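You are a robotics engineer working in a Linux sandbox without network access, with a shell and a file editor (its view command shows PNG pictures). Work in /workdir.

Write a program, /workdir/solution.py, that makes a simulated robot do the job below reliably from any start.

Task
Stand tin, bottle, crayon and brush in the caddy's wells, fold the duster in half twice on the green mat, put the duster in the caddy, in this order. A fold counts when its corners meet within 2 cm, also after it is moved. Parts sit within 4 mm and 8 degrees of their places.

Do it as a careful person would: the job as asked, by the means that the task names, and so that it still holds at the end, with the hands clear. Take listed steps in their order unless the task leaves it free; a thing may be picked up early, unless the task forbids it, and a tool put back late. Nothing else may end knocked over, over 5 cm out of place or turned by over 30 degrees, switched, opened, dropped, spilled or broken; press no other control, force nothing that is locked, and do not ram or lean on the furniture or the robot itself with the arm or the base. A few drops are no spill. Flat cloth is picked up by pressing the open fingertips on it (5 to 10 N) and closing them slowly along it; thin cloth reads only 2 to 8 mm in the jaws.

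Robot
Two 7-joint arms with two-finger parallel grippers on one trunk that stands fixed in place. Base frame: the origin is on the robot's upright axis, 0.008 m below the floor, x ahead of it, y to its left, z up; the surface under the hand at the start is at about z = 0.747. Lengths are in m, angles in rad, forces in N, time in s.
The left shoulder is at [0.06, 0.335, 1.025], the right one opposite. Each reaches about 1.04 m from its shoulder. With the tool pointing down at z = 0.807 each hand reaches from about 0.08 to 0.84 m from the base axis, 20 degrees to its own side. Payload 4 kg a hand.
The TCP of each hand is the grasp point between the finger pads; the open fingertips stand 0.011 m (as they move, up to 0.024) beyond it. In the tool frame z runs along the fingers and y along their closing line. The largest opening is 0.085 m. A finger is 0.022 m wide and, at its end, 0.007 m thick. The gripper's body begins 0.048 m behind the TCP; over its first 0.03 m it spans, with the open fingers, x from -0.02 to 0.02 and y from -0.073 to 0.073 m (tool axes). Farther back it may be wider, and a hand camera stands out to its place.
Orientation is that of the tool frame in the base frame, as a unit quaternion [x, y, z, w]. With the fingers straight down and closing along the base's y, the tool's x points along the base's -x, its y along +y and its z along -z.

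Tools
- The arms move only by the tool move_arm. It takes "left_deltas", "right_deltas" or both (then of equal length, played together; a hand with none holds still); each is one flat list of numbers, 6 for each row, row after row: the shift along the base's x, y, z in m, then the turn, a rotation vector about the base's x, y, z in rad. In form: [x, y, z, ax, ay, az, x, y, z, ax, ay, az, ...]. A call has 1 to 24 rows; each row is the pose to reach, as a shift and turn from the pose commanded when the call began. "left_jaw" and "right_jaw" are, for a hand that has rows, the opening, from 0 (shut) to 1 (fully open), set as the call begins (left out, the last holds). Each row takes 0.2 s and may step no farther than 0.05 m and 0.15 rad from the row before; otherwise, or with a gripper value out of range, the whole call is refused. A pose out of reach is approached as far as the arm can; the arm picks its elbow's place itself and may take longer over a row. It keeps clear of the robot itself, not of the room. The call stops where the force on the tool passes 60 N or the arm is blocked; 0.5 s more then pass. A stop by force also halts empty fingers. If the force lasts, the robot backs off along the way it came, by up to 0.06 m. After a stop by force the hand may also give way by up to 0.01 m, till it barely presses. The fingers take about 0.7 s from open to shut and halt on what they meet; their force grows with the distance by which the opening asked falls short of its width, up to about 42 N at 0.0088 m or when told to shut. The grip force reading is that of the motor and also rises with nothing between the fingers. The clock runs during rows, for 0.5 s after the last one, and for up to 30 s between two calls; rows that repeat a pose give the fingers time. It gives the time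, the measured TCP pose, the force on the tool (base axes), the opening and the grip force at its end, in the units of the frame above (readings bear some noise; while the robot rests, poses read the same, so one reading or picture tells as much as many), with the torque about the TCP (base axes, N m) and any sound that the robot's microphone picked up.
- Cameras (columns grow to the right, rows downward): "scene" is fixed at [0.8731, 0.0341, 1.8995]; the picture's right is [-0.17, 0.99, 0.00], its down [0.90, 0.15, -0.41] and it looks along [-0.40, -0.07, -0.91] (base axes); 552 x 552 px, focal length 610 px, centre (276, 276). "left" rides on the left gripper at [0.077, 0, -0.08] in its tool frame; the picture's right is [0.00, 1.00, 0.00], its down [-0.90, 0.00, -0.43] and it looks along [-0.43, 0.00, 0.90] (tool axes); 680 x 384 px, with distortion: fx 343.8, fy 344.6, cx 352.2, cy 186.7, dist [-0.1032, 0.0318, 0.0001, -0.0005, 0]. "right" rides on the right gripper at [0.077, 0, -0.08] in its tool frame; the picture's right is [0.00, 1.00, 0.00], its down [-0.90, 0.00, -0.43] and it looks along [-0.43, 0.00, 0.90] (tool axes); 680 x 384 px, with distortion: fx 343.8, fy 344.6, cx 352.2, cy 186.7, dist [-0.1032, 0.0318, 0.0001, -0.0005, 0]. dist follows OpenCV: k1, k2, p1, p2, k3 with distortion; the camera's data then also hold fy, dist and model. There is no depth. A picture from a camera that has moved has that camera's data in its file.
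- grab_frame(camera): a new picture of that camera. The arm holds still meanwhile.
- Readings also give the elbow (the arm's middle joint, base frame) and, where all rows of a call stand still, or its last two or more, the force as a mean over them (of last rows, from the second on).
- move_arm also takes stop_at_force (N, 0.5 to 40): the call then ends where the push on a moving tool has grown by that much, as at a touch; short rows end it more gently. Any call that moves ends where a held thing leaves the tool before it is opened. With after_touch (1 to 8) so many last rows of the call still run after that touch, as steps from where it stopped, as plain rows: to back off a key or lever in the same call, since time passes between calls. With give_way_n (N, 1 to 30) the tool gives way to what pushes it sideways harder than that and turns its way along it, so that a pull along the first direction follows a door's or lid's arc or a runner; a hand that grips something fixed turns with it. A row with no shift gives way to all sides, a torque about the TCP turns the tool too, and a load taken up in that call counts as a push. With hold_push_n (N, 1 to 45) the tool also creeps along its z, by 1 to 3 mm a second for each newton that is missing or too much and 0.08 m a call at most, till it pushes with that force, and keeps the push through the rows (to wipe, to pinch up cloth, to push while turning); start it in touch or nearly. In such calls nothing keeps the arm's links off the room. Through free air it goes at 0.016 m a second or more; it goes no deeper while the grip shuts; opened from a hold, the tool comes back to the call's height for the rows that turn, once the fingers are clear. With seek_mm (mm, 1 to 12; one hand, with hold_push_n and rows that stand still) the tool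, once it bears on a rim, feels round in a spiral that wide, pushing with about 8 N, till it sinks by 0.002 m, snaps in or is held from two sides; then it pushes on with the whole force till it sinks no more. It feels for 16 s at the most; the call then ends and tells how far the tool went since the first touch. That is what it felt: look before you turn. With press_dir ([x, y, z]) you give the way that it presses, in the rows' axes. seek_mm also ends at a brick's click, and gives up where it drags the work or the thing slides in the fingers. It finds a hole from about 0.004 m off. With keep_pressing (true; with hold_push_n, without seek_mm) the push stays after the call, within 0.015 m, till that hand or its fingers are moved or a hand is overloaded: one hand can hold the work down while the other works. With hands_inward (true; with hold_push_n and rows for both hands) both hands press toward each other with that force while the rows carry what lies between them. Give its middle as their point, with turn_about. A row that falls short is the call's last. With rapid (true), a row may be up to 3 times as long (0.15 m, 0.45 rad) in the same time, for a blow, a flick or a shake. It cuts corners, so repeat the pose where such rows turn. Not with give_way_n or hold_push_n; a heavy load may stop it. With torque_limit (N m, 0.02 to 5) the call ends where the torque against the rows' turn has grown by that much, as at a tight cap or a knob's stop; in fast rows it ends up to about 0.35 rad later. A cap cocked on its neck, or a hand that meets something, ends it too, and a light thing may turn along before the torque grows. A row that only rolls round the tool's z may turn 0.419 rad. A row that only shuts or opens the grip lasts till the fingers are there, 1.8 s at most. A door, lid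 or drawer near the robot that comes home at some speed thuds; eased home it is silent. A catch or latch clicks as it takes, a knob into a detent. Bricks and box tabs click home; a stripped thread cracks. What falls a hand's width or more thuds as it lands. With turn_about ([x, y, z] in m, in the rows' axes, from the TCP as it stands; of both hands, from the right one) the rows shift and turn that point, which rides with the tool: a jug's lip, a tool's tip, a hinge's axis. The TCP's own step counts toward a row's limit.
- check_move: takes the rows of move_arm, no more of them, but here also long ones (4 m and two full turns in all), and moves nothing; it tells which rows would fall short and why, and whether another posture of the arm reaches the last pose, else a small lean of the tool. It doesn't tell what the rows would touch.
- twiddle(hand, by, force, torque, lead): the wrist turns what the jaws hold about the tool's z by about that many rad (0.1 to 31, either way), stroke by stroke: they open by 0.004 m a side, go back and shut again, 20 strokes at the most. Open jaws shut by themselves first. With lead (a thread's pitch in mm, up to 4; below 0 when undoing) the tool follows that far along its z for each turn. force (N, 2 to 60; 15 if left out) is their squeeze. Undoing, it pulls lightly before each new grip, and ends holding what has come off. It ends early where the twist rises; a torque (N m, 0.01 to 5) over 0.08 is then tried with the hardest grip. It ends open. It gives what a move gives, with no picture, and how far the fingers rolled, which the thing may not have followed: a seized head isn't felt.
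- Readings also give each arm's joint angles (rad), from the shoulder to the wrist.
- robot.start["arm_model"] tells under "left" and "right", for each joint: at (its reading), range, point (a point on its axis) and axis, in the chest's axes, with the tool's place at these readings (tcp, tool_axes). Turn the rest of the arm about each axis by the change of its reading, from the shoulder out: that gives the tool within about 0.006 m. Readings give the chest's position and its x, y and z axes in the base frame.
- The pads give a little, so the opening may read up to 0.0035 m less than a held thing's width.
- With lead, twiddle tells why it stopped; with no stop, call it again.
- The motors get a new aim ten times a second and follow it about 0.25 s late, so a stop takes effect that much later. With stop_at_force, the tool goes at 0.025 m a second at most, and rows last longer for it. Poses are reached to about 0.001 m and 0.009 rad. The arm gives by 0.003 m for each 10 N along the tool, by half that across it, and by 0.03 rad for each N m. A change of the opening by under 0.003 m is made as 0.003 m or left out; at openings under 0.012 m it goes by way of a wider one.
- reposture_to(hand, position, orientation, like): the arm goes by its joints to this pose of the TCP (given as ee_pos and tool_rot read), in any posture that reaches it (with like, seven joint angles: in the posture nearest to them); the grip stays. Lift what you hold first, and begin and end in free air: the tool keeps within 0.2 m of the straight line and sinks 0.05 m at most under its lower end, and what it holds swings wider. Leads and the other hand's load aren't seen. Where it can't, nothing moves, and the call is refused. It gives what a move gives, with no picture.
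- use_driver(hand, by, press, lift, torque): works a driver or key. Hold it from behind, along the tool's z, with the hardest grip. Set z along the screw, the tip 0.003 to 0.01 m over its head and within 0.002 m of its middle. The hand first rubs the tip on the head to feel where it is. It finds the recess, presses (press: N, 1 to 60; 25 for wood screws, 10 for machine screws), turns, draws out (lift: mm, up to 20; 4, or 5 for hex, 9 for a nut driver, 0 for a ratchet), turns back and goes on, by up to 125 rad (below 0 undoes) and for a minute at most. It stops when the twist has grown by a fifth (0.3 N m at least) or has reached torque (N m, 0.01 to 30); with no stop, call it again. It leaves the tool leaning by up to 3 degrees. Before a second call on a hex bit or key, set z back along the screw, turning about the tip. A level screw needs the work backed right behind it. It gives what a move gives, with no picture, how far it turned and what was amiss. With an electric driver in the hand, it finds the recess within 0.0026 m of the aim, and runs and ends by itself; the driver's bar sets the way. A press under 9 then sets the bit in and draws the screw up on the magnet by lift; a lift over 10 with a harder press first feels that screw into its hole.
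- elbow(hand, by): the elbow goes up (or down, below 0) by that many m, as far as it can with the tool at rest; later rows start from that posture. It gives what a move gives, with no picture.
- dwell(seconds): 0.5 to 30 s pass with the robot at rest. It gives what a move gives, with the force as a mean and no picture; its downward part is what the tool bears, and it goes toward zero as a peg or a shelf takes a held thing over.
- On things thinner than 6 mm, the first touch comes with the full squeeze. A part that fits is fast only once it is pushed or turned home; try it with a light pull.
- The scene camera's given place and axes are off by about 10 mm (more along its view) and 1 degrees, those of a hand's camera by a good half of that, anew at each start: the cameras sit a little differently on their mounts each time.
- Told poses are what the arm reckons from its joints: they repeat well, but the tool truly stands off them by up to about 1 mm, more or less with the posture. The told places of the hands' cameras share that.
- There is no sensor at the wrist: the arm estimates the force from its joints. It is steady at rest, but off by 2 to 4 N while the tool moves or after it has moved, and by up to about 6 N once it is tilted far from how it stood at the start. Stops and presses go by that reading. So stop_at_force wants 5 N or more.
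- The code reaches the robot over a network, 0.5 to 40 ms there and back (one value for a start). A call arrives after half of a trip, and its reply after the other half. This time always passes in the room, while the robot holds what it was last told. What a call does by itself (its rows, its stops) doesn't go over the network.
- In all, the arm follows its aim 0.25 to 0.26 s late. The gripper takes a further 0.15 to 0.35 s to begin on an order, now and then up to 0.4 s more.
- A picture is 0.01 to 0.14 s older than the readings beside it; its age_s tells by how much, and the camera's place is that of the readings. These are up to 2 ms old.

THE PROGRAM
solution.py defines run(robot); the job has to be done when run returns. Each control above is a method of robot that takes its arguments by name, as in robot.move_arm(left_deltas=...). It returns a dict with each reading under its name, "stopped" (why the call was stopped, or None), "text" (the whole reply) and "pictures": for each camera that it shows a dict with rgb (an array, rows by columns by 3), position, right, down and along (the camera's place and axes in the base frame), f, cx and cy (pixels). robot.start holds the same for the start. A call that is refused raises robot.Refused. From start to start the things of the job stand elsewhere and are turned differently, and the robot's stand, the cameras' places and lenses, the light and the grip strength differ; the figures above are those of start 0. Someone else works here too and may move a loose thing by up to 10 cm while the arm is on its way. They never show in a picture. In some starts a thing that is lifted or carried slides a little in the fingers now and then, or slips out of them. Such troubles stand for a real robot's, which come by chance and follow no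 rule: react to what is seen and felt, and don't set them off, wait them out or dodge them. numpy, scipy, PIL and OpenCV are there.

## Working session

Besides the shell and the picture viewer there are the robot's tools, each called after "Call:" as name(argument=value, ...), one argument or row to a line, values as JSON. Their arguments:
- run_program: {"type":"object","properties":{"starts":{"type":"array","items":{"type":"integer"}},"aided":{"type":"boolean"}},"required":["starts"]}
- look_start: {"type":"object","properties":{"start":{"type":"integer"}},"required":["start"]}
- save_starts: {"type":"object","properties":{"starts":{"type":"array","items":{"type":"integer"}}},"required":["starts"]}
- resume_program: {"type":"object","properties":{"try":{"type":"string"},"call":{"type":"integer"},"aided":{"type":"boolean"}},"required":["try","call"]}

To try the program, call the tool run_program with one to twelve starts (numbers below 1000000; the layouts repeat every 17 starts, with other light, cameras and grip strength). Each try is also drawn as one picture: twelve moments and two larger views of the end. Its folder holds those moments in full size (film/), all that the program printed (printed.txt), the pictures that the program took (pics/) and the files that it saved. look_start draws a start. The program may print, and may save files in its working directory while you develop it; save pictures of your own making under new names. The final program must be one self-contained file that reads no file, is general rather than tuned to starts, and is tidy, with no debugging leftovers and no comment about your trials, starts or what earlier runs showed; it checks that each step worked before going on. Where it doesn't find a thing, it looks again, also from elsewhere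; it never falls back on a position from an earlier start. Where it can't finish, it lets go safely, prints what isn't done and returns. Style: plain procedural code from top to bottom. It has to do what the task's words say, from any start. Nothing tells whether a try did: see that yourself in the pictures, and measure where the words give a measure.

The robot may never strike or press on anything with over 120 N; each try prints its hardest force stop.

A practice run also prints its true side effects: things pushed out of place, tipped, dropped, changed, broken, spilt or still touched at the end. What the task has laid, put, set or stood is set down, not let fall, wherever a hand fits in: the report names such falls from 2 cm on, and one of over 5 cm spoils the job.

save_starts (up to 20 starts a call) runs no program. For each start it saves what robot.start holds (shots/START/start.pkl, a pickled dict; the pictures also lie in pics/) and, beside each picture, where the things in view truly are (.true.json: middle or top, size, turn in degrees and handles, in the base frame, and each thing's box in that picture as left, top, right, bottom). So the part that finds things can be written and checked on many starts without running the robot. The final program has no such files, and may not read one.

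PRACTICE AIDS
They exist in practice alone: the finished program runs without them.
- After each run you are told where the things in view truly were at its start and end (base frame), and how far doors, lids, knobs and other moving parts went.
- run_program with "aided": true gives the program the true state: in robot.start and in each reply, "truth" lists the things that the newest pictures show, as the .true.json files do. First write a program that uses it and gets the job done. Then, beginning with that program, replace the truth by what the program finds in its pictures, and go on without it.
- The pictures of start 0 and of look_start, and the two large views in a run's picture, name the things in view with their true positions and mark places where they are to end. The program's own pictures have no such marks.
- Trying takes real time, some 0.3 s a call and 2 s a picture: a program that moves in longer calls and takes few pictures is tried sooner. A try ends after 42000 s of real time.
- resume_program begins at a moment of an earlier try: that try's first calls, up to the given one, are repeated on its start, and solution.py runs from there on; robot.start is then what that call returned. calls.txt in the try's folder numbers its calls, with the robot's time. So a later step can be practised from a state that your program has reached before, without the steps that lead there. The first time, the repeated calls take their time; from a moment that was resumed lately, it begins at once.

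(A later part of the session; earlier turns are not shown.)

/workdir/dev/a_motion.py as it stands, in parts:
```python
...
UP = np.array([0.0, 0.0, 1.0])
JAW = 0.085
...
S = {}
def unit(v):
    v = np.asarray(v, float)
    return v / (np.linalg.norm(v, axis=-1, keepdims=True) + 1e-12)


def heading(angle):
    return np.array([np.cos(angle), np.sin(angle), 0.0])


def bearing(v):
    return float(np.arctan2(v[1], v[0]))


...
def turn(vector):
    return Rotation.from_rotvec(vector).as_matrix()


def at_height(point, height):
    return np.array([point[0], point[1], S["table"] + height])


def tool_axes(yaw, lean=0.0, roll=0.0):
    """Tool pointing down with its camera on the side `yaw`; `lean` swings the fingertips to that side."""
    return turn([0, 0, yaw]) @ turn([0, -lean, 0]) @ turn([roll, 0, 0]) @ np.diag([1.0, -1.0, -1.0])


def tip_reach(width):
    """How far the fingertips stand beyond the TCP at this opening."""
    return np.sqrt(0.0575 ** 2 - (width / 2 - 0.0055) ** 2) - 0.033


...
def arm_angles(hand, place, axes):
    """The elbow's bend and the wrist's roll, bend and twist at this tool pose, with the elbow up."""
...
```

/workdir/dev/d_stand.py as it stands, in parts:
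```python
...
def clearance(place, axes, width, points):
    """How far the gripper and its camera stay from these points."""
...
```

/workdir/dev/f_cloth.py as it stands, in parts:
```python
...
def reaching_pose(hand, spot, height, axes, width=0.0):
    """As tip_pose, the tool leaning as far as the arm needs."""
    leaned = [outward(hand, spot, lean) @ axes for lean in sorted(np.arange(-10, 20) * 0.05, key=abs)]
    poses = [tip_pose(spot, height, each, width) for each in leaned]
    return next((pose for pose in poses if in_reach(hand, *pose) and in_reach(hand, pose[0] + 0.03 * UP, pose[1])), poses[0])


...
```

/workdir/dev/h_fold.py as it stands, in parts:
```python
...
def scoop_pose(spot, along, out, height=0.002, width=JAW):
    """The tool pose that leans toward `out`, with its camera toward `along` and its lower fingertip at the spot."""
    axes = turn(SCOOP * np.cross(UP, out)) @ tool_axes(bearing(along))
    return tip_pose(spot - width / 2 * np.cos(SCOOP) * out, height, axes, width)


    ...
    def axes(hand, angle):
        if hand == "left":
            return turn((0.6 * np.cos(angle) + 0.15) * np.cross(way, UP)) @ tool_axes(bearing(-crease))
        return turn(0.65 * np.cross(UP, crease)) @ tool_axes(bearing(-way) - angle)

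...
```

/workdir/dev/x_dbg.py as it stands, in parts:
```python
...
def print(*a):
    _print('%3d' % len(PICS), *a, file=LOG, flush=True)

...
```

View /workdir/dev/t.png

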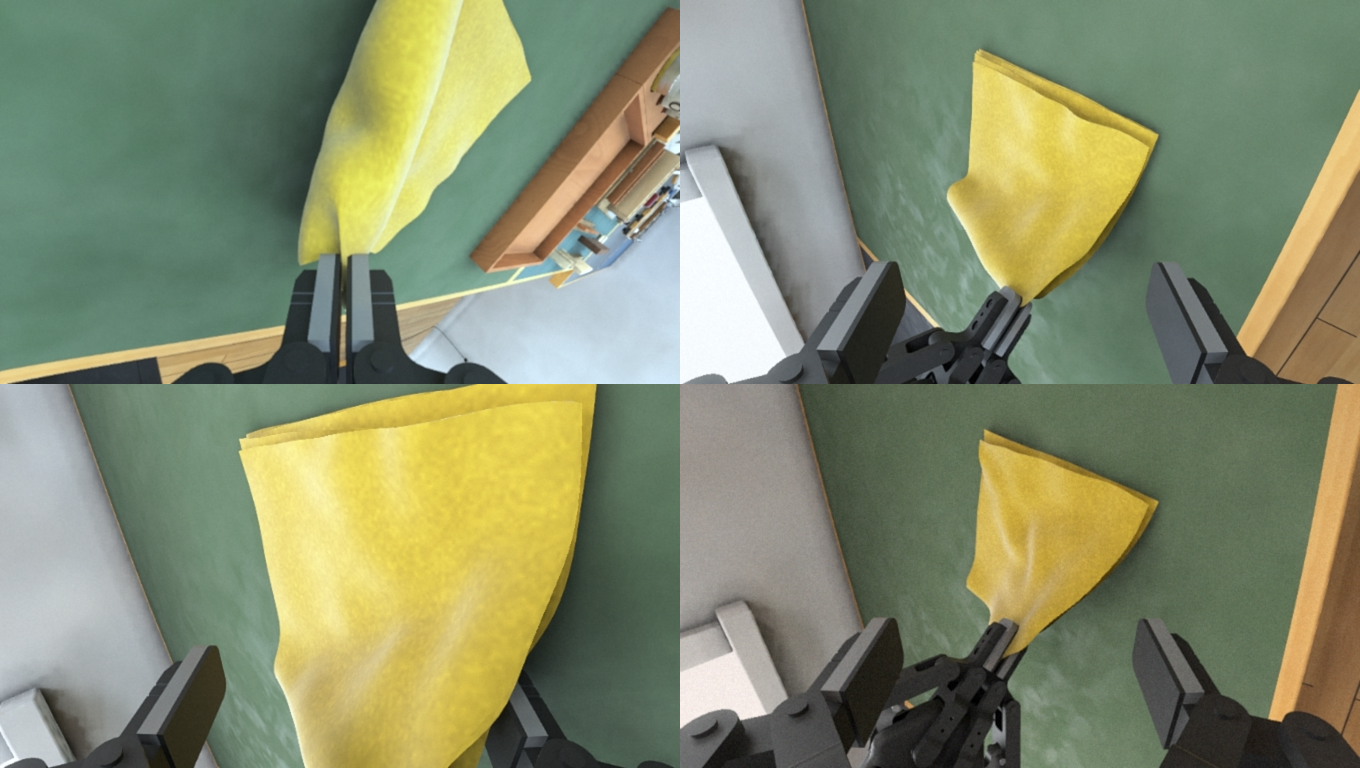

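```bash
cd /workdir; cat > /tmp/g.py <<'P'
import sys,glob; 
src=''.join(open(f).read() for f in sorted(glob.glob('/workdir/dev/[a-h]_*.py')))
exec(src)
S['table']=0.745
def hull(place,axes,width):
    tip, inner = tip_reach(width), width / 2
    boxes = np.array([[[-0.011, inner, tip - 0.016], [0.011, inner + 0.010, tip]],
                      [[-0.012, inner, tip - 0.036], [0.012, inner + 0.018, tip - 0.016]],
                      [[-0.02, 0.0, -0.08], [0.02, max(inner + 0.034, 0.062), tip - 0.05]],
                      [[-0.02, inner, tip - 0.05], [0.02, inner + 0.034, tip - 0.036]],
                      [[-0.047, 0.0, -0.3], [0.047, 0.064, -0.07]],
                      [[0.04, 0.0, -0.18], [0.11, 0.04, -0.068]]])
    P=np.vstack([np.stack(np.meshgrid(*[np.linspace(a,b,9) for a,b in zip(*bx)]),-1).reshape(-1,3) for bx in boxes]); P=np.vstack([P,P*[1,-1,1]])
    return place+P@axes.T
if __name__=='__main__':
  for cx,cy in ((0.516,0.123),(0.54,0.12),(0.56,0.12),(0.58,0.2),(0.60,0.27)):
    centre=at_height([cx,cy],0); crease=-heading(bearing(centre+[0.2,0,0])); way=np.cross(UP,crease)
    closed=centre+0.075*crease; out=unit(crease+way)
    print(cx,cy,closed.round(3))
    for name,hin,h,e,slant,dy in (('old',0.025,0.055,0.022,-0.36,-0.3),('a',0,0.07,0.05,0,-0.3),('b',0,0.07,0.05,0.15,-0.3),('c',0,0.07,0.04,0.15,-0.5),('d',0,0.065,0.04,0.15,-0.5),('e',0,0.065,0.05,0.15,-0.5)):
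        held=closed-hin*crease
        L=reaching_pose('left',held,h,turn(0.65*np.cross(way,UP))@tool_axes(bearing(-out)+dy))
        w=turn(slant*UP)@way; c=np.cross(w,UP)
        R=[scoop_pose(held+e*way+d*crease,w,c) for d in (0.05,0.02,-0.01)]
        print('  ',name,[round(1000*clearance(*r,JAW,hull(*L,0.003))) for r in R],'L',np.round(arm_angles('left',*L),2),(-L[1][:,2]@np.array([way,crease]).T).round(2),'R',np.round(arm_angles('right',*R[0]),2),(R[0][0]-.31*R[0][1][:,2]).round(2))
P
python3 /tmp/g.py
```

```text
0.516 0.123 [0.442 0.11  0.745]
   old [3, 0, 0] L [ 2.1  -1.27  0.67 -0.43] [-0.61  0.  ] R [ 1.71 -1.2   0.8   2.33] [0.24 0.12 1.02]
   a [19, 0, 0] L [ 2.17 -1.29  0.66 -0.43] [-0.61  0.  ] R [ 2.06 -1.85  0.63  1.97] [0.22 0.02 1.02]
   b [12, 2, 0] L [ 2.17 -1.29  0.66 -0.43] [-0.61  0.  ] R [ 2.13 -2.14  0.61  1.85] [ 0.22 -0.01  1.02]
   c [4, 0, 0] L [ 2.18 -1.29  0.66 -0.64] [-0.61  0.  ] R [ 2.11 -2.09  0.6   1.88] [0.22 0.   1.02]
   d [4, 0, 0] L [ 2.18 -1.32  0.65 -0.66] [-0.61  0.  ] R [ 2.11 -2.09  0.6   1.88] [0.22 0.   1.02]
   e [14, 0, 0] L [ 2.18 -1.32  0.65 -0.66] [-0.61  0.  ] R [ 2.13 -2.14  0.61  1.85] [ 0.22 -0.01  1.02]
0.54 0.12 [0.466 0.108 0.745]
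   old [3, 0, 0] L [ 2.02 -1.2   0.69 -0.34] [-0.61  0.  ] R [ 1.68 -1.2   0.79  2.37] [0.26 0.12 1.02]
   a [19, 0, 0] L [ 2.09 -1.22  0.68 -0.35] [-0.61  0.  ] R [ 2.03 -1.86  0.61  2.  ] [0.24 0.02 1.02]
   b [12, 2, 0] L [ 2.09 -1.22  0.68 -0.35] [-0.61  0.  ] R [ 2.1  -2.16  0.59  1.88] [ 0.25 -0.01  1.02]
   c [4, 0, 0] L [ 2.09 -1.22  0.68 -0.56] [-0.61  0.  ] R [ 2.07 -2.11  0.58  1.91] [0.24 0.   1.02]
   d [4, 0, 0] L [ 2.09 -1.24  0.67 -0.58] [-0.61  0.  ] R [ 2.07 -2.11  0.58  1.91] [0.24 0.   1.02]
   e [14, 0, 0] L [ 2.09 -1.24  0.67 -0.58] [-0.61  0.  ] R [ 2.1  -2.16  0.59  1.88] [ 0.25 -0.01  1.02]
0.56 0.12 [0.486 0.108 0.745]
   old [3, 0, 0] L [ 1.95 -1.14  0.71 -0.28] [-0.61 -0.  ] R [ 1.64 -1.2   0.79  2.41] [0.28 0.12 1.02]
   a [19, 0, 0] L [ 2.02 -1.16  0.7  -0.29] [-0.61 -0.  ] R [ 1.99 -1.86  0.59  2.04] [0.26 0.02 1.02]
   b [12, 2, 0] L [ 2.02 -1.16  0.7  -0.29] [-0.61 -0.  ] R [ 2.06 -2.16  0.56  1.91] [ 0.27 -0.01  1.02]
   c [4, 0, 0] L [ 2.02 -1.17  0.7  -0.5 ] [-0.61 -0.  ] R [ 2.04 -2.12  0.56  1.95] [0.26 0.   1.02]
   d [4, 0, 0] L [ 2.03 -1.18  0.69 -0.52] [-0.61 -0.  ] R [ 2.04 -2.12  0.56  1.95] [0.26 0.   1.02]
   e [14, 0, 0] L [ 2.03 -1.18  0.69 -0.52] [-0.61 -0.  ] R [ 2.06 -2.16  0.56  1.91] [ 0.27 -0.01  1.02]
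0.58 0.2 [0.507 0.181 0.745]
   old [3, 0, 0] L [ 1.93 -1.09  0.74 -0.29] [-0.61  0.  ] R [ 1.41 -1.11  0.8   2.63] [0.3  0.17 1.02]
   a [19, 0, 0] L [ 2.01 -1.1   0.74 -0.31] [-0.61  0.  ] R [ 1.78 -1.73  0.52  2.31] [0.29 0.07 1.02]
   b [12, 2, 0] L [ 2.01 -1.1   0.74 -0.31] [-0.61  0.  ] R [ 1.85 -2.04  0.45  2.16] [0.3  0.05 1.02]
   c [4, 0, 0] L [ 2.01 -1.11  0.73 -0.51] [-0.61  0.  ] R [ 1.82 -1.99  0.45  2.2 ] [0.3  0.06 1.02]
   d [4, 0, 0] L [ 2.01 -1.12  0.73 -0.53] [-0.61  0.  ] R [ 1.82 -1.99  0.45  2.2 ] [0.3  0.06 1.02]
   e [14, 0, 0] L [ 2.01 -1.12  0.73 -0.53] [-0.61  0.  ] R [ 1.85 -2.04  0.45  2.16] [0.3  0.05 1.02]
0.6 0.27 [0.529 0.246 0.745]
   old [3, 0, 0] L [ 1.87 -1.01  0.79 -0.27] [-0.61 -0.  ] R [ 1.16 -1.01  0.83  2.86] [0.32 0.22 1.02]
   a [19, 0, 0] L [ 1.95 -1.03  0.78 -0.28] [-0.61 -0.  ] R [ 1.57 -1.53  0.47  2.6 ] [0.32 0.12 1.02]
   b [12, 2, 0] L [ 1.95 -1.03  0.78 -0.28] [-0.61 -0.  ] R [ 1.63 -1.81  0.37  2.47] [0.33 0.1  1.02]
   c [4, 0, 0] L [ 1.95 -1.03  0.78 -0.49] [-0.61 -0.  ] R [ 1.61 -1.76  0.37  2.52] [0.33 0.11 1.02]
   d [4, 0, 0] L [ 1.95 -1.04  0.77 -0.5 ] [-0.61 -0.  ] R [ 1.61 -1.76  0.37  2.52] [0.33 0.11 1.02]
   e [14, 0, 0] L [ 1.95 -1.04  0.77 -0.5 ] [-0.61 -0.  ] R [ 1.63 -1.81  0.37  2.47] [0.33 0.1  1.02]
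```

```bash
cd /workdir; awk '$1>=4 && $1<=19' runs/102_start4/moves.txt | cut -c1-150 | awk 'NR%1==0' | sed -n '20,110p'
```

```text
4 379.3 right [0.6872, 0.0288, 0.93] [0.4, 1.0, -0.3, 0.7, 0.3, 1.3, 1.1] [-0.9, 0.8, 0.6] 0.002
4 383.6 left [0.4321, 0.2295, 0.7787] [0.6, 0.6, 0.2, 2.3, 0.6, 0.2, -2.7] [0.6, -1.4, -0.3] 0.002
4 383.6 right [0.4664, -0.0071, 0.7786] [1.1, 0.7, 0.3, 2.0, 0.7, 0.1, 0.2] [1.5, 1.0, 0.5] 0.002
4 385.1 left [0.4322, 0.2299, 0.7823] [0.6, 0.6, 0.2, 2.3, 0.6, 0.2, -2.7] [0.6, -0.4, -2.3] 0.016
4 386.9 left [0.389, 0.2222, 0.8208] [0.6, 0.4, 0.1, 2.3, 0.5, 0.3, -2.6] [-0.1, -2.6, -0.6] 0.016
4 387.9 left [0.3888, 0.2223, 0.8782] [0.6, 0.3, 0.1, 2.2, 0.4, 0.6, -2.5] [-0.9, -2.6, -1.4] 0.016
4 389.6 left [0.4855, 0.26, 1.0929] [0.2, 0.3, 0.0, 1.4, -0.0, 1.5, -2.0] [0.2, 0.7, -2.3] 0.0852
5 393.9 left [0.4782, 0.393, 0.9345] [-0.8, 0.6, -0.3, 1.7, -0.6, 1.2, 0.7] [2.0, 4.3, -1.5] 0.0852
5 395.1 right [0.4665, -0.0072, 0.7754] [1.6, 1.0, 0.9, 2.2, 0.4, -0.4, 0.2] [-0.2, 1.0, -0.2] 0.002
5 396.6 right [0.4662, -0.0072, 0.7749] [1.6, 1.0, 0.9, 2.2, 0.4, -0.4, 0.2] [0.9, 1.3, -0.1] 0.0148
5 397.3 right [0.4663, -0.007, 0.775] [1.6, 1.0, 0.9, 2.2, 0.4, -0.4, 0.2] [-0.1, 0.9, 0.1] 0.0148
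5 398.0 right [0.4713, -0.0058, 0.7789] [1.6, 1.0, 0.9, 2.2, 0.4, -0.4, 0.2] [-0.7, 1.0, -0.4] 0.0148
5 399.3 right [0.4709, -0.0065, 0.7783] [1.6, 1.0, 0.9, 2.2, 0.4, -0.4, 0.2] [0.9, 1.5, 0.7] 0.0279
5 400.0 right [0.4717, -0.0064, 0.7786] [1.6, 1.0, 0.9, 2.2, 0.4, -0.4, 0.2] [0.2, 1.3, 0.5] 0.0279
5 404.3 right [0.4406, 0.1987, 0.777] [1.6, 1.1, 0.7, 1.6, 0.3, 0.3, 0.1] [0.0, -0.2, -1.4] 0.0279
6 406.4 right [0.4318, 0.2527, 0.7774] [1.6, 1.1, 0.6, 1.4, 0.3, 0.4, 0.1] [0.6, 1.4, 0.4] 0.0279
7 407.9 right [0.4319, 0.2521, 0.7768] [1.6, 1.1, 0.6, 1.4, 0.3, 0.4, 0.1] [0.5, 1.5, 0.4] 0.014
7 408.6 right [0.4267, 0.2507, 0.7746] [1.6, 1.1, 0.7, 1.4, 0.3, 0.4, 0.1] [1.5, 0.6, 0.5] 0.014
7 410.6 right [0.4266, 0.2508, 0.7745] [1.6, 1.1, 0.7, 1.4, 0.3, 0.4, 0.1] [1.3, 0.6, 0.7] 0.002
7 411.3 right [0.4219, 0.2497, 0.7694] [1.6, 1.1, 0.7, 1.4, 0.3, 0.4, 0.1] [2.3, 1.0, 1.7] 0.002
7 413.4 right [0.4448, 0.2434, 0.8331] [1.5, 1.0, 0.6, 1.4, 0.2, 0.6, 0.1] [-0.4, 1.2, 0.1] 0.002
7 414.9 left [0.469, 0.3056, 0.8851] [-0.7, 0.6, -0.4, 1.9, -0.7, 0.9, 0.7] [1.3, 4.4, -3.9] 0.0852
7 418.2 left [0.5052, 0.23, 0.7865] [-0.6, 0.9, -0.4, 1.9, -0.8, 0.6, 0.8] [1.4, 3.3, -2.0] 0.0852
8 420.3 left [0.552, 0.2581, 0.7868] [-0.5, 0.9, -0.4, 1.8, -0.7, 0.7, 0.7] [0.8, 1.6, -3.4] 0.0852
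10 421.8 left [0.5519, 0.258, 0.7868] [-0.5, 0.9, -0.4, 1.8, -0.7, 0.7, 0.7] [0.9, 1.7, -3.4] 0.0712
10 422.5 left [0.5521, 0.2663, 0.7883] [-0.5, 0.9, -0.3, 1.7, -0.7, 0.7, 0.7] [0.6, 2.4, -4.1] 0.0712
10 424.0 left [0.5522, 0.2661, 0.7875] [-0.5, 0.9, -0.3, 1.7, -0.7, 0.7, 0.7] [0.8, 5.0, -0.9] 0.0572
10 424.8 left [0.5494, 0.2735, 0.7857] [-0.5, 0.9, -0.3, 1.7, -0.7, 0.8, 0.7] [2.5, 2.4, -1.7] 0.0572
10 426.2 left [0.5494, 0.2735, 0.7856] [-0.5, 0.9, -0.3, 1.7, -0.7, 0.8, 0.7] [2.6, 2.3, -1.5] 0.0424
10 426.9 left [0.5486, 0.2805, 0.7826] [-0.6, 0.9, -0.3, 1.7, -0.7, 0.8, 0.7] [-0.7, 3.1, -2.7] 0.0424
10 428.4 left [0.5487, 0.2805, 0.7826] [-0.6, 0.9, -0.3, 1.7, -0.7, 0.8, 0.7] [-0.7, 3.1, -2.6] 0.0283
10 429.1 left [0.5469, 0.2873, 0.7788] [-0.6, 0.9, -0.3, 1.7, -0.7, 0.8, 0.8] [-0.2, 4.0, -0.5] 0.0283
10 430.7 left [0.5469, 0.2873, 0.7788] [-0.6, 0.9, -0.3, 1.7, -0.7, 0.8, 0.8] [-0.2, 4.1, -0.5] 0.0144
10 431.4 left [0.5464, 0.2925, 0.7752] [-0.6, 1.0, -0.3, 1.7, -0.7, 0.8, 0.8] [2.1, 1.4, -0.1] 0.0144
10 433.3 left [0.5464, 0.2924, 0.7751] [-0.6, 1.0, -0.3, 1.7, -0.7, 0.8, 0.8] [2.4, 1.1, -0.6] 0.002
10 434.0 left [0.5462, 0.2972, 0.7689] [-0.6, 1.0, -0.3, 1.7, -0.7, 0.8, 0.8] [0.5, 1.8, -1.1] 0.0023
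11 439.5 left [0.5949, 0.0212, 0.8159] [0.8, 1.2, 0.3, 0.7, -0.0, 1.5, -0.8] [0.9, -1.9, -0.3] 0.002
11 439.5 right [0.4751, 0.0128, 0.8175] [1.4, 0.8, 0.7, 2.0, -0.8, 0.0, -1.1] [0.1, 1.4, -0.1] 0.002
11 440.4 left [0.5966, 0.0104, 0.8086] [0.8, 1.2, 0.3, 0.6, -0.0, 1.6, -0.8] [-1.0, -1.4, -0.1] 0.002
11 440.4 right [0.4763, 0.0041, 0.8087] [1.3, 0.8, 0.6, 2.1, -0.8, -0.0, -1.2] [-0.5, 0.7, 0.5] 0.002
13 442.2 left [0.5969, -0.017, 0.7747] [0.8, 1.2, 0.3, 0.7, 0.1, 1.4, -0.9] [-0.1, 0.0, -0.1] 0.002
13 442.2 right [0.4773, -0.0181, 0.7739] [1.3, 0.8, 0.6, 2.0, -1.0, 0.0, -1.3] [-0.3, 1.2, 4.3] 0.002
14 444.1 right [0.4769, -0.0186, 0.7735] [1.2, 0.8, 0.6, 2.0, -1.0, 0.0, -1.3] [0.0, -0.1, 2.3] 0.016
14 445.2 right [0.4568, -0.0221, 0.7824] [1.3, 0.8, 0.6, 2.1, -1.0, 0.0, -1.3] [0.3, 0.9, -0.4] 0.016
14 446.9 right [0.4164, -0.0293, 0.8222] [1.5, 0.7, 0.7, 2.2, -1.0, 0.0, -1.4] [1.0, 1.3, 0.1] 0.016
15 447.8 right [0.4161, -0.0298, 0.8781] [1.8, 0.7, 1.1, 2.2, -0.9, 0.3, -1.4] [0.6, 1.5, -0.8] 0.016
15 452.0 right [0.3001, -0.5598, 1.0628] [1.8, -0.1, 2.6, 1.8, 0.0, 1.3, 0.8] [-0.4, 1.1, 0.5] 0.0848
15 453.5 left [0.5966, -0.0166, 0.777] [0.8, 1.2, 0.3, 0.7, 0.1, 1.4, -0.9] [0.9, -2.5, -2.3] 0.014
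15 454.8 left [0.5986, -0.028, 0.8123] [0.8, 1.2, 0.3, 0.6, 0.1, 1.6, -0.9] [-0.3, -2.1, -3.1] 0.014
16 455.9 left [0.5985, -0.028, 0.8786] [0.8, 1.1, 0.3, 0.6, 0.1, 1.6, -0.9] [0.1, -2.2, -2.1] 0.014
16 459.8 left [0.3002, 0.5598, 1.0627] [-0.2, 0.1, 0.6, 1.8, -0.0, 1.3, 0.8] [0.7, -0.3, -2.5] 0.0852
16 467.6 right [0.7417, -0.2145, 0.9333] [0.2, 1.0, 0.2, 0.5, -0.2, 1.5, -0.5] [0.2, 0.3, 0.4] 0.0848
17 471.1 left [0.4915, 0.2616, 1.0935] [0.5, 0.3, 0.5, 1.4, -0.1, 1.5, -1.8] [-0.3, -0.3, 0.6] 0.0852
17 471.1 right [0.5526, -0.0119, 1.0931] [0.7, 0.7, 0.4, 0.7, -0.3, 1.8, -1.8] [0.3, -0.1, -1.0] 0.0848
19 473.9 right [0.4146, 0.0159, 0.8863] [1.8, 0.7, 1.0, 2.2, 0.1, 0.1, -2.6] [1.3, 1.7, 0.9] 0.0848
19 474.6 right [0.4147, 0.016, 0.8864] [1.8, 0.7, 1.0, 2.2, 0.1, 0.1, -2.6] [0.8, 2.0, 1.4] 0.0848
19 476.7 left [0.4431, 0.0984, 0.8779] [0.7, 0.5, 0.2, 1.8, -0.1, 0.8, -1.4] [0.0, 2.4, -1.5] 0.0356
19 478.0 left [0.4428, 0.0996, 0.7922] [0.6, 0.6, 0.1, 1.9, -0.2, 0.5, -1.3] [0.1, 0.0, -2.3] 0.0356
19 479.1 left [0.4444, 0.0989, 0.772] [0.6, 0.7, 0.1, 1.9, -0.2, 0.5, -1.3] [1.2, 1.5, -0.2] 0.0356
19 480.8 left [0.4445, 0.0985, 0.7672] [0.6, 0.7, 0.1, 1.9, -0.2, 0.5, -1.3] [0.7, 0.3, 7.4] 0.0364
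19 482.2 left [0.444, 0.099, 0.7676] [0.6, 0.7, 0.1, 1.9, -0.2, 0.5, -1.3] [-4.7, 2.7, 9.0] 0.032
19 483.6 left [0.448, 0.0956, 0.7682] [0.6, 0.7, 0.1, 1.9, -0.2, 0.5, -1.3] [-3.2, 3.9, 6.9] 0.0252
19 485.1 left [0.451, 0.0935, 0.7687] [0.6, 0.7, 0.1, 1.9, -0.2, 0.4, -1.3] [-1.7, 2.5, 6.0] 0.0172
19 486.5 left [0.4519, 0.0921, 0.7684] [0.6, 0.7, 0.1, 2.0, -0.2, 0.4, -1.3] [-2.4, 2.6, 8.5] 0.0081
19 488.2 left [0.4515, 0.0926, 0.7685] [0.6, 0.7, 0.1, 2.0, -0.2, 0.3, -1.3] [-6.1, 1.6, 7.2] 0.0075
```

```bash
cd /workdir; cat > /tmp/g2.py <<'P'
import sys,glob; 
src=''.join(open(f).read() for f in sorted(glob.glob('/workdir/dev/[a-h]_*.py')))
exec(src)
from scipy.spatial import cKDTree
S['table']=0.745
def hull(place,axes,width):
    tip=tip_reach(width); f=width/0.085
    closed=np.array([(0.007,0),(0.014,0.036),(0.031,0.057),(0.060,0.094),(0.06,.11),(0.04,0.13),(0.047,0.3)]); op=np.array([(0.0495,0),(0.056,0.036),(0.073,0.058),(0.068,0.105),(0.067,.11),(0.04,0.12),(0.047,0.3)])
    o=closed*(1-f)+op*f; P=[]
    for d in np.arange(0,0.3,0.004):
        y=np.interp(d,o[:,1],o[:,0]); x=np.interp(d,[0,.036,.04,.085,.1,.3],[.011,.011,.02,.02,.038,.047]); y0=width/2*np.interp(d,[0,.05,.08],[1,1,0])
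        P+=[(a,s*b,tip-d) for a in np.linspace(-x,x,5) for b in np.linspace(y0,y,8) for s in (1,-1) if d<.085 or abs(a)<=.02 or np.hypot(a,b)<.048]
    P+=[(a,b,c) for a in np.linspace(.04,.11,8) for b in np.linspace(-.04,.04,9) for c in np.linspace(-.18,-.068,12)]
    P=np.array(P); return place+P@axes.T,P
def gap(L,wl,R,wr):
    a,pa=hull(*L,wl); b,pb=hull(*R,wr); d,i=cKDTree(a).query(b); k=d.argmin()
    return round(1000*d[k]),(pa[i[k]]*1000).round().tolist(),(pb[k]*1000).round().tolist()
if __name__=='__main__':
    centre=at_height([0.53,0.12],0); crease=-heading(bearing(centre+[0.2,0,0])); way=np.cross(UP,crease)
    closed=centre+0.075*crease; out=unit(crease+way)
    for name,hin,h,e,slant,dy,lean in (('old',0.025,0.055,0.022,-0.36,-0.3,.65),('a',0,0.07,0.05,0,-0.3,.65),('b',0,0.07,0.05,0.15,-0.3,.65),('c',0,0.07,0.05,0,0,.65),('c',0,0.07,0.05,0,0.3,.65),('c',0,0.07,0.05,0,0.3,.8),('c',0,0.065,0.045,0,0.3,.8),('c',0,0.065,0.04,0,0.3,.8),('c',0,0.065,0.04,0,0.5,.7),('c',0,0.065,0.045,0,0.0,.8)):
        held=closed-hin*crease
        L=reaching_pose('left',held,h,turn(lean*np.cross(way,UP))@tool_axes(bearing(-out)+dy))
        w=turn(slant*UP)@way; c=np.cross(w,UP)
        R=[scoop_pose(held+e*way+d*crease,w,c) for d in (0.05,0.02,-0.01)]
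        print(name,h,e,slant,dy,lean,[gap(L,0.003,r,JAW)[0] for r in R],gap(L,0.003,R[2],JAW)[1:],np.round(arm_angles('left',*L),2), round(hull(*L,0)[0][:,2].min()-.745,3))
P
python3 /tmp/g2.py
```

```text
old 0.055 0.022 -0.36 -0.3 0.65 [17, 8, 1] ([-11.0, 6.0, 0.0], [-20.0, 6.0, -65.0]) [ 2.05 -1.23  0.68 -0.38] 0.055
a 0.07 0.05 0 -0.3 0.65 [24, 25, 16] ([-20.0, 19.0, -16.0], [-38.0, -20.0, -89.0]) [ 2.13 -1.25  0.67 -0.39] 0.07
b 0.07 0.05 0.15 -0.3 0.65 [21, 23, 22] ([-20.0, 19.0, -16.0], [-38.0, -20.0, -89.0]) [ 2.13 -1.25  0.67 -0.39] 0.07
c 0.07 0.05 0 0 0.65 [24, 23, 19] ([-20.0, 16.0, -16.0], [-38.0, -20.0, -89.0]) [ 2.12 -1.25  0.67 -0.08] 0.07
c 0.07 0.05 0 0.3 0.65 [26, 24, 22] ([-11.0, 8.0, 24.0], [-20.0, -11.0, -61.0]) [ 2.12 -1.24  0.67  0.22] 0.07
c 0.07 0.05 0 0.3 0.8 [26, 24, 22] ([-11.0, 8.0, 24.0], [-20.0, -11.0, -61.0]) [ 2.16 -1.4   0.81 -0.05] 0.06
c 0.065 0.045 0 0.3 0.8 [24, 22, 20] ([-11.0, 8.0, 24.0], [-20.0, -11.0, -61.0]) [ 2.16 -1.42  0.8  -0.07] 0.055
c 0.065 0.04 0 0.3 0.8 [19, 19, 16] ([-11.0, 8.0, 24.0], [-20.0, -11.0, -61.0]) [ 2.16 -1.42  0.8  -0.07] 0.055
c 0.065 0.04 0 0.5 0.7 [19, 18, 15] ([-11.0, -8.0, 24.0], [-20.0, 11.0, -61.0]) [ 2.14 -1.33  0.71  0.3 ] 0.065
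c 0.065 0.045 0 0.0 0.8 [22, 22, 20] ([-11.0, 8.0, 24.0], [-20.0, -6.0, -65.0]) [ 2.16 -1.42  0.8  -0.37] 0.062
```

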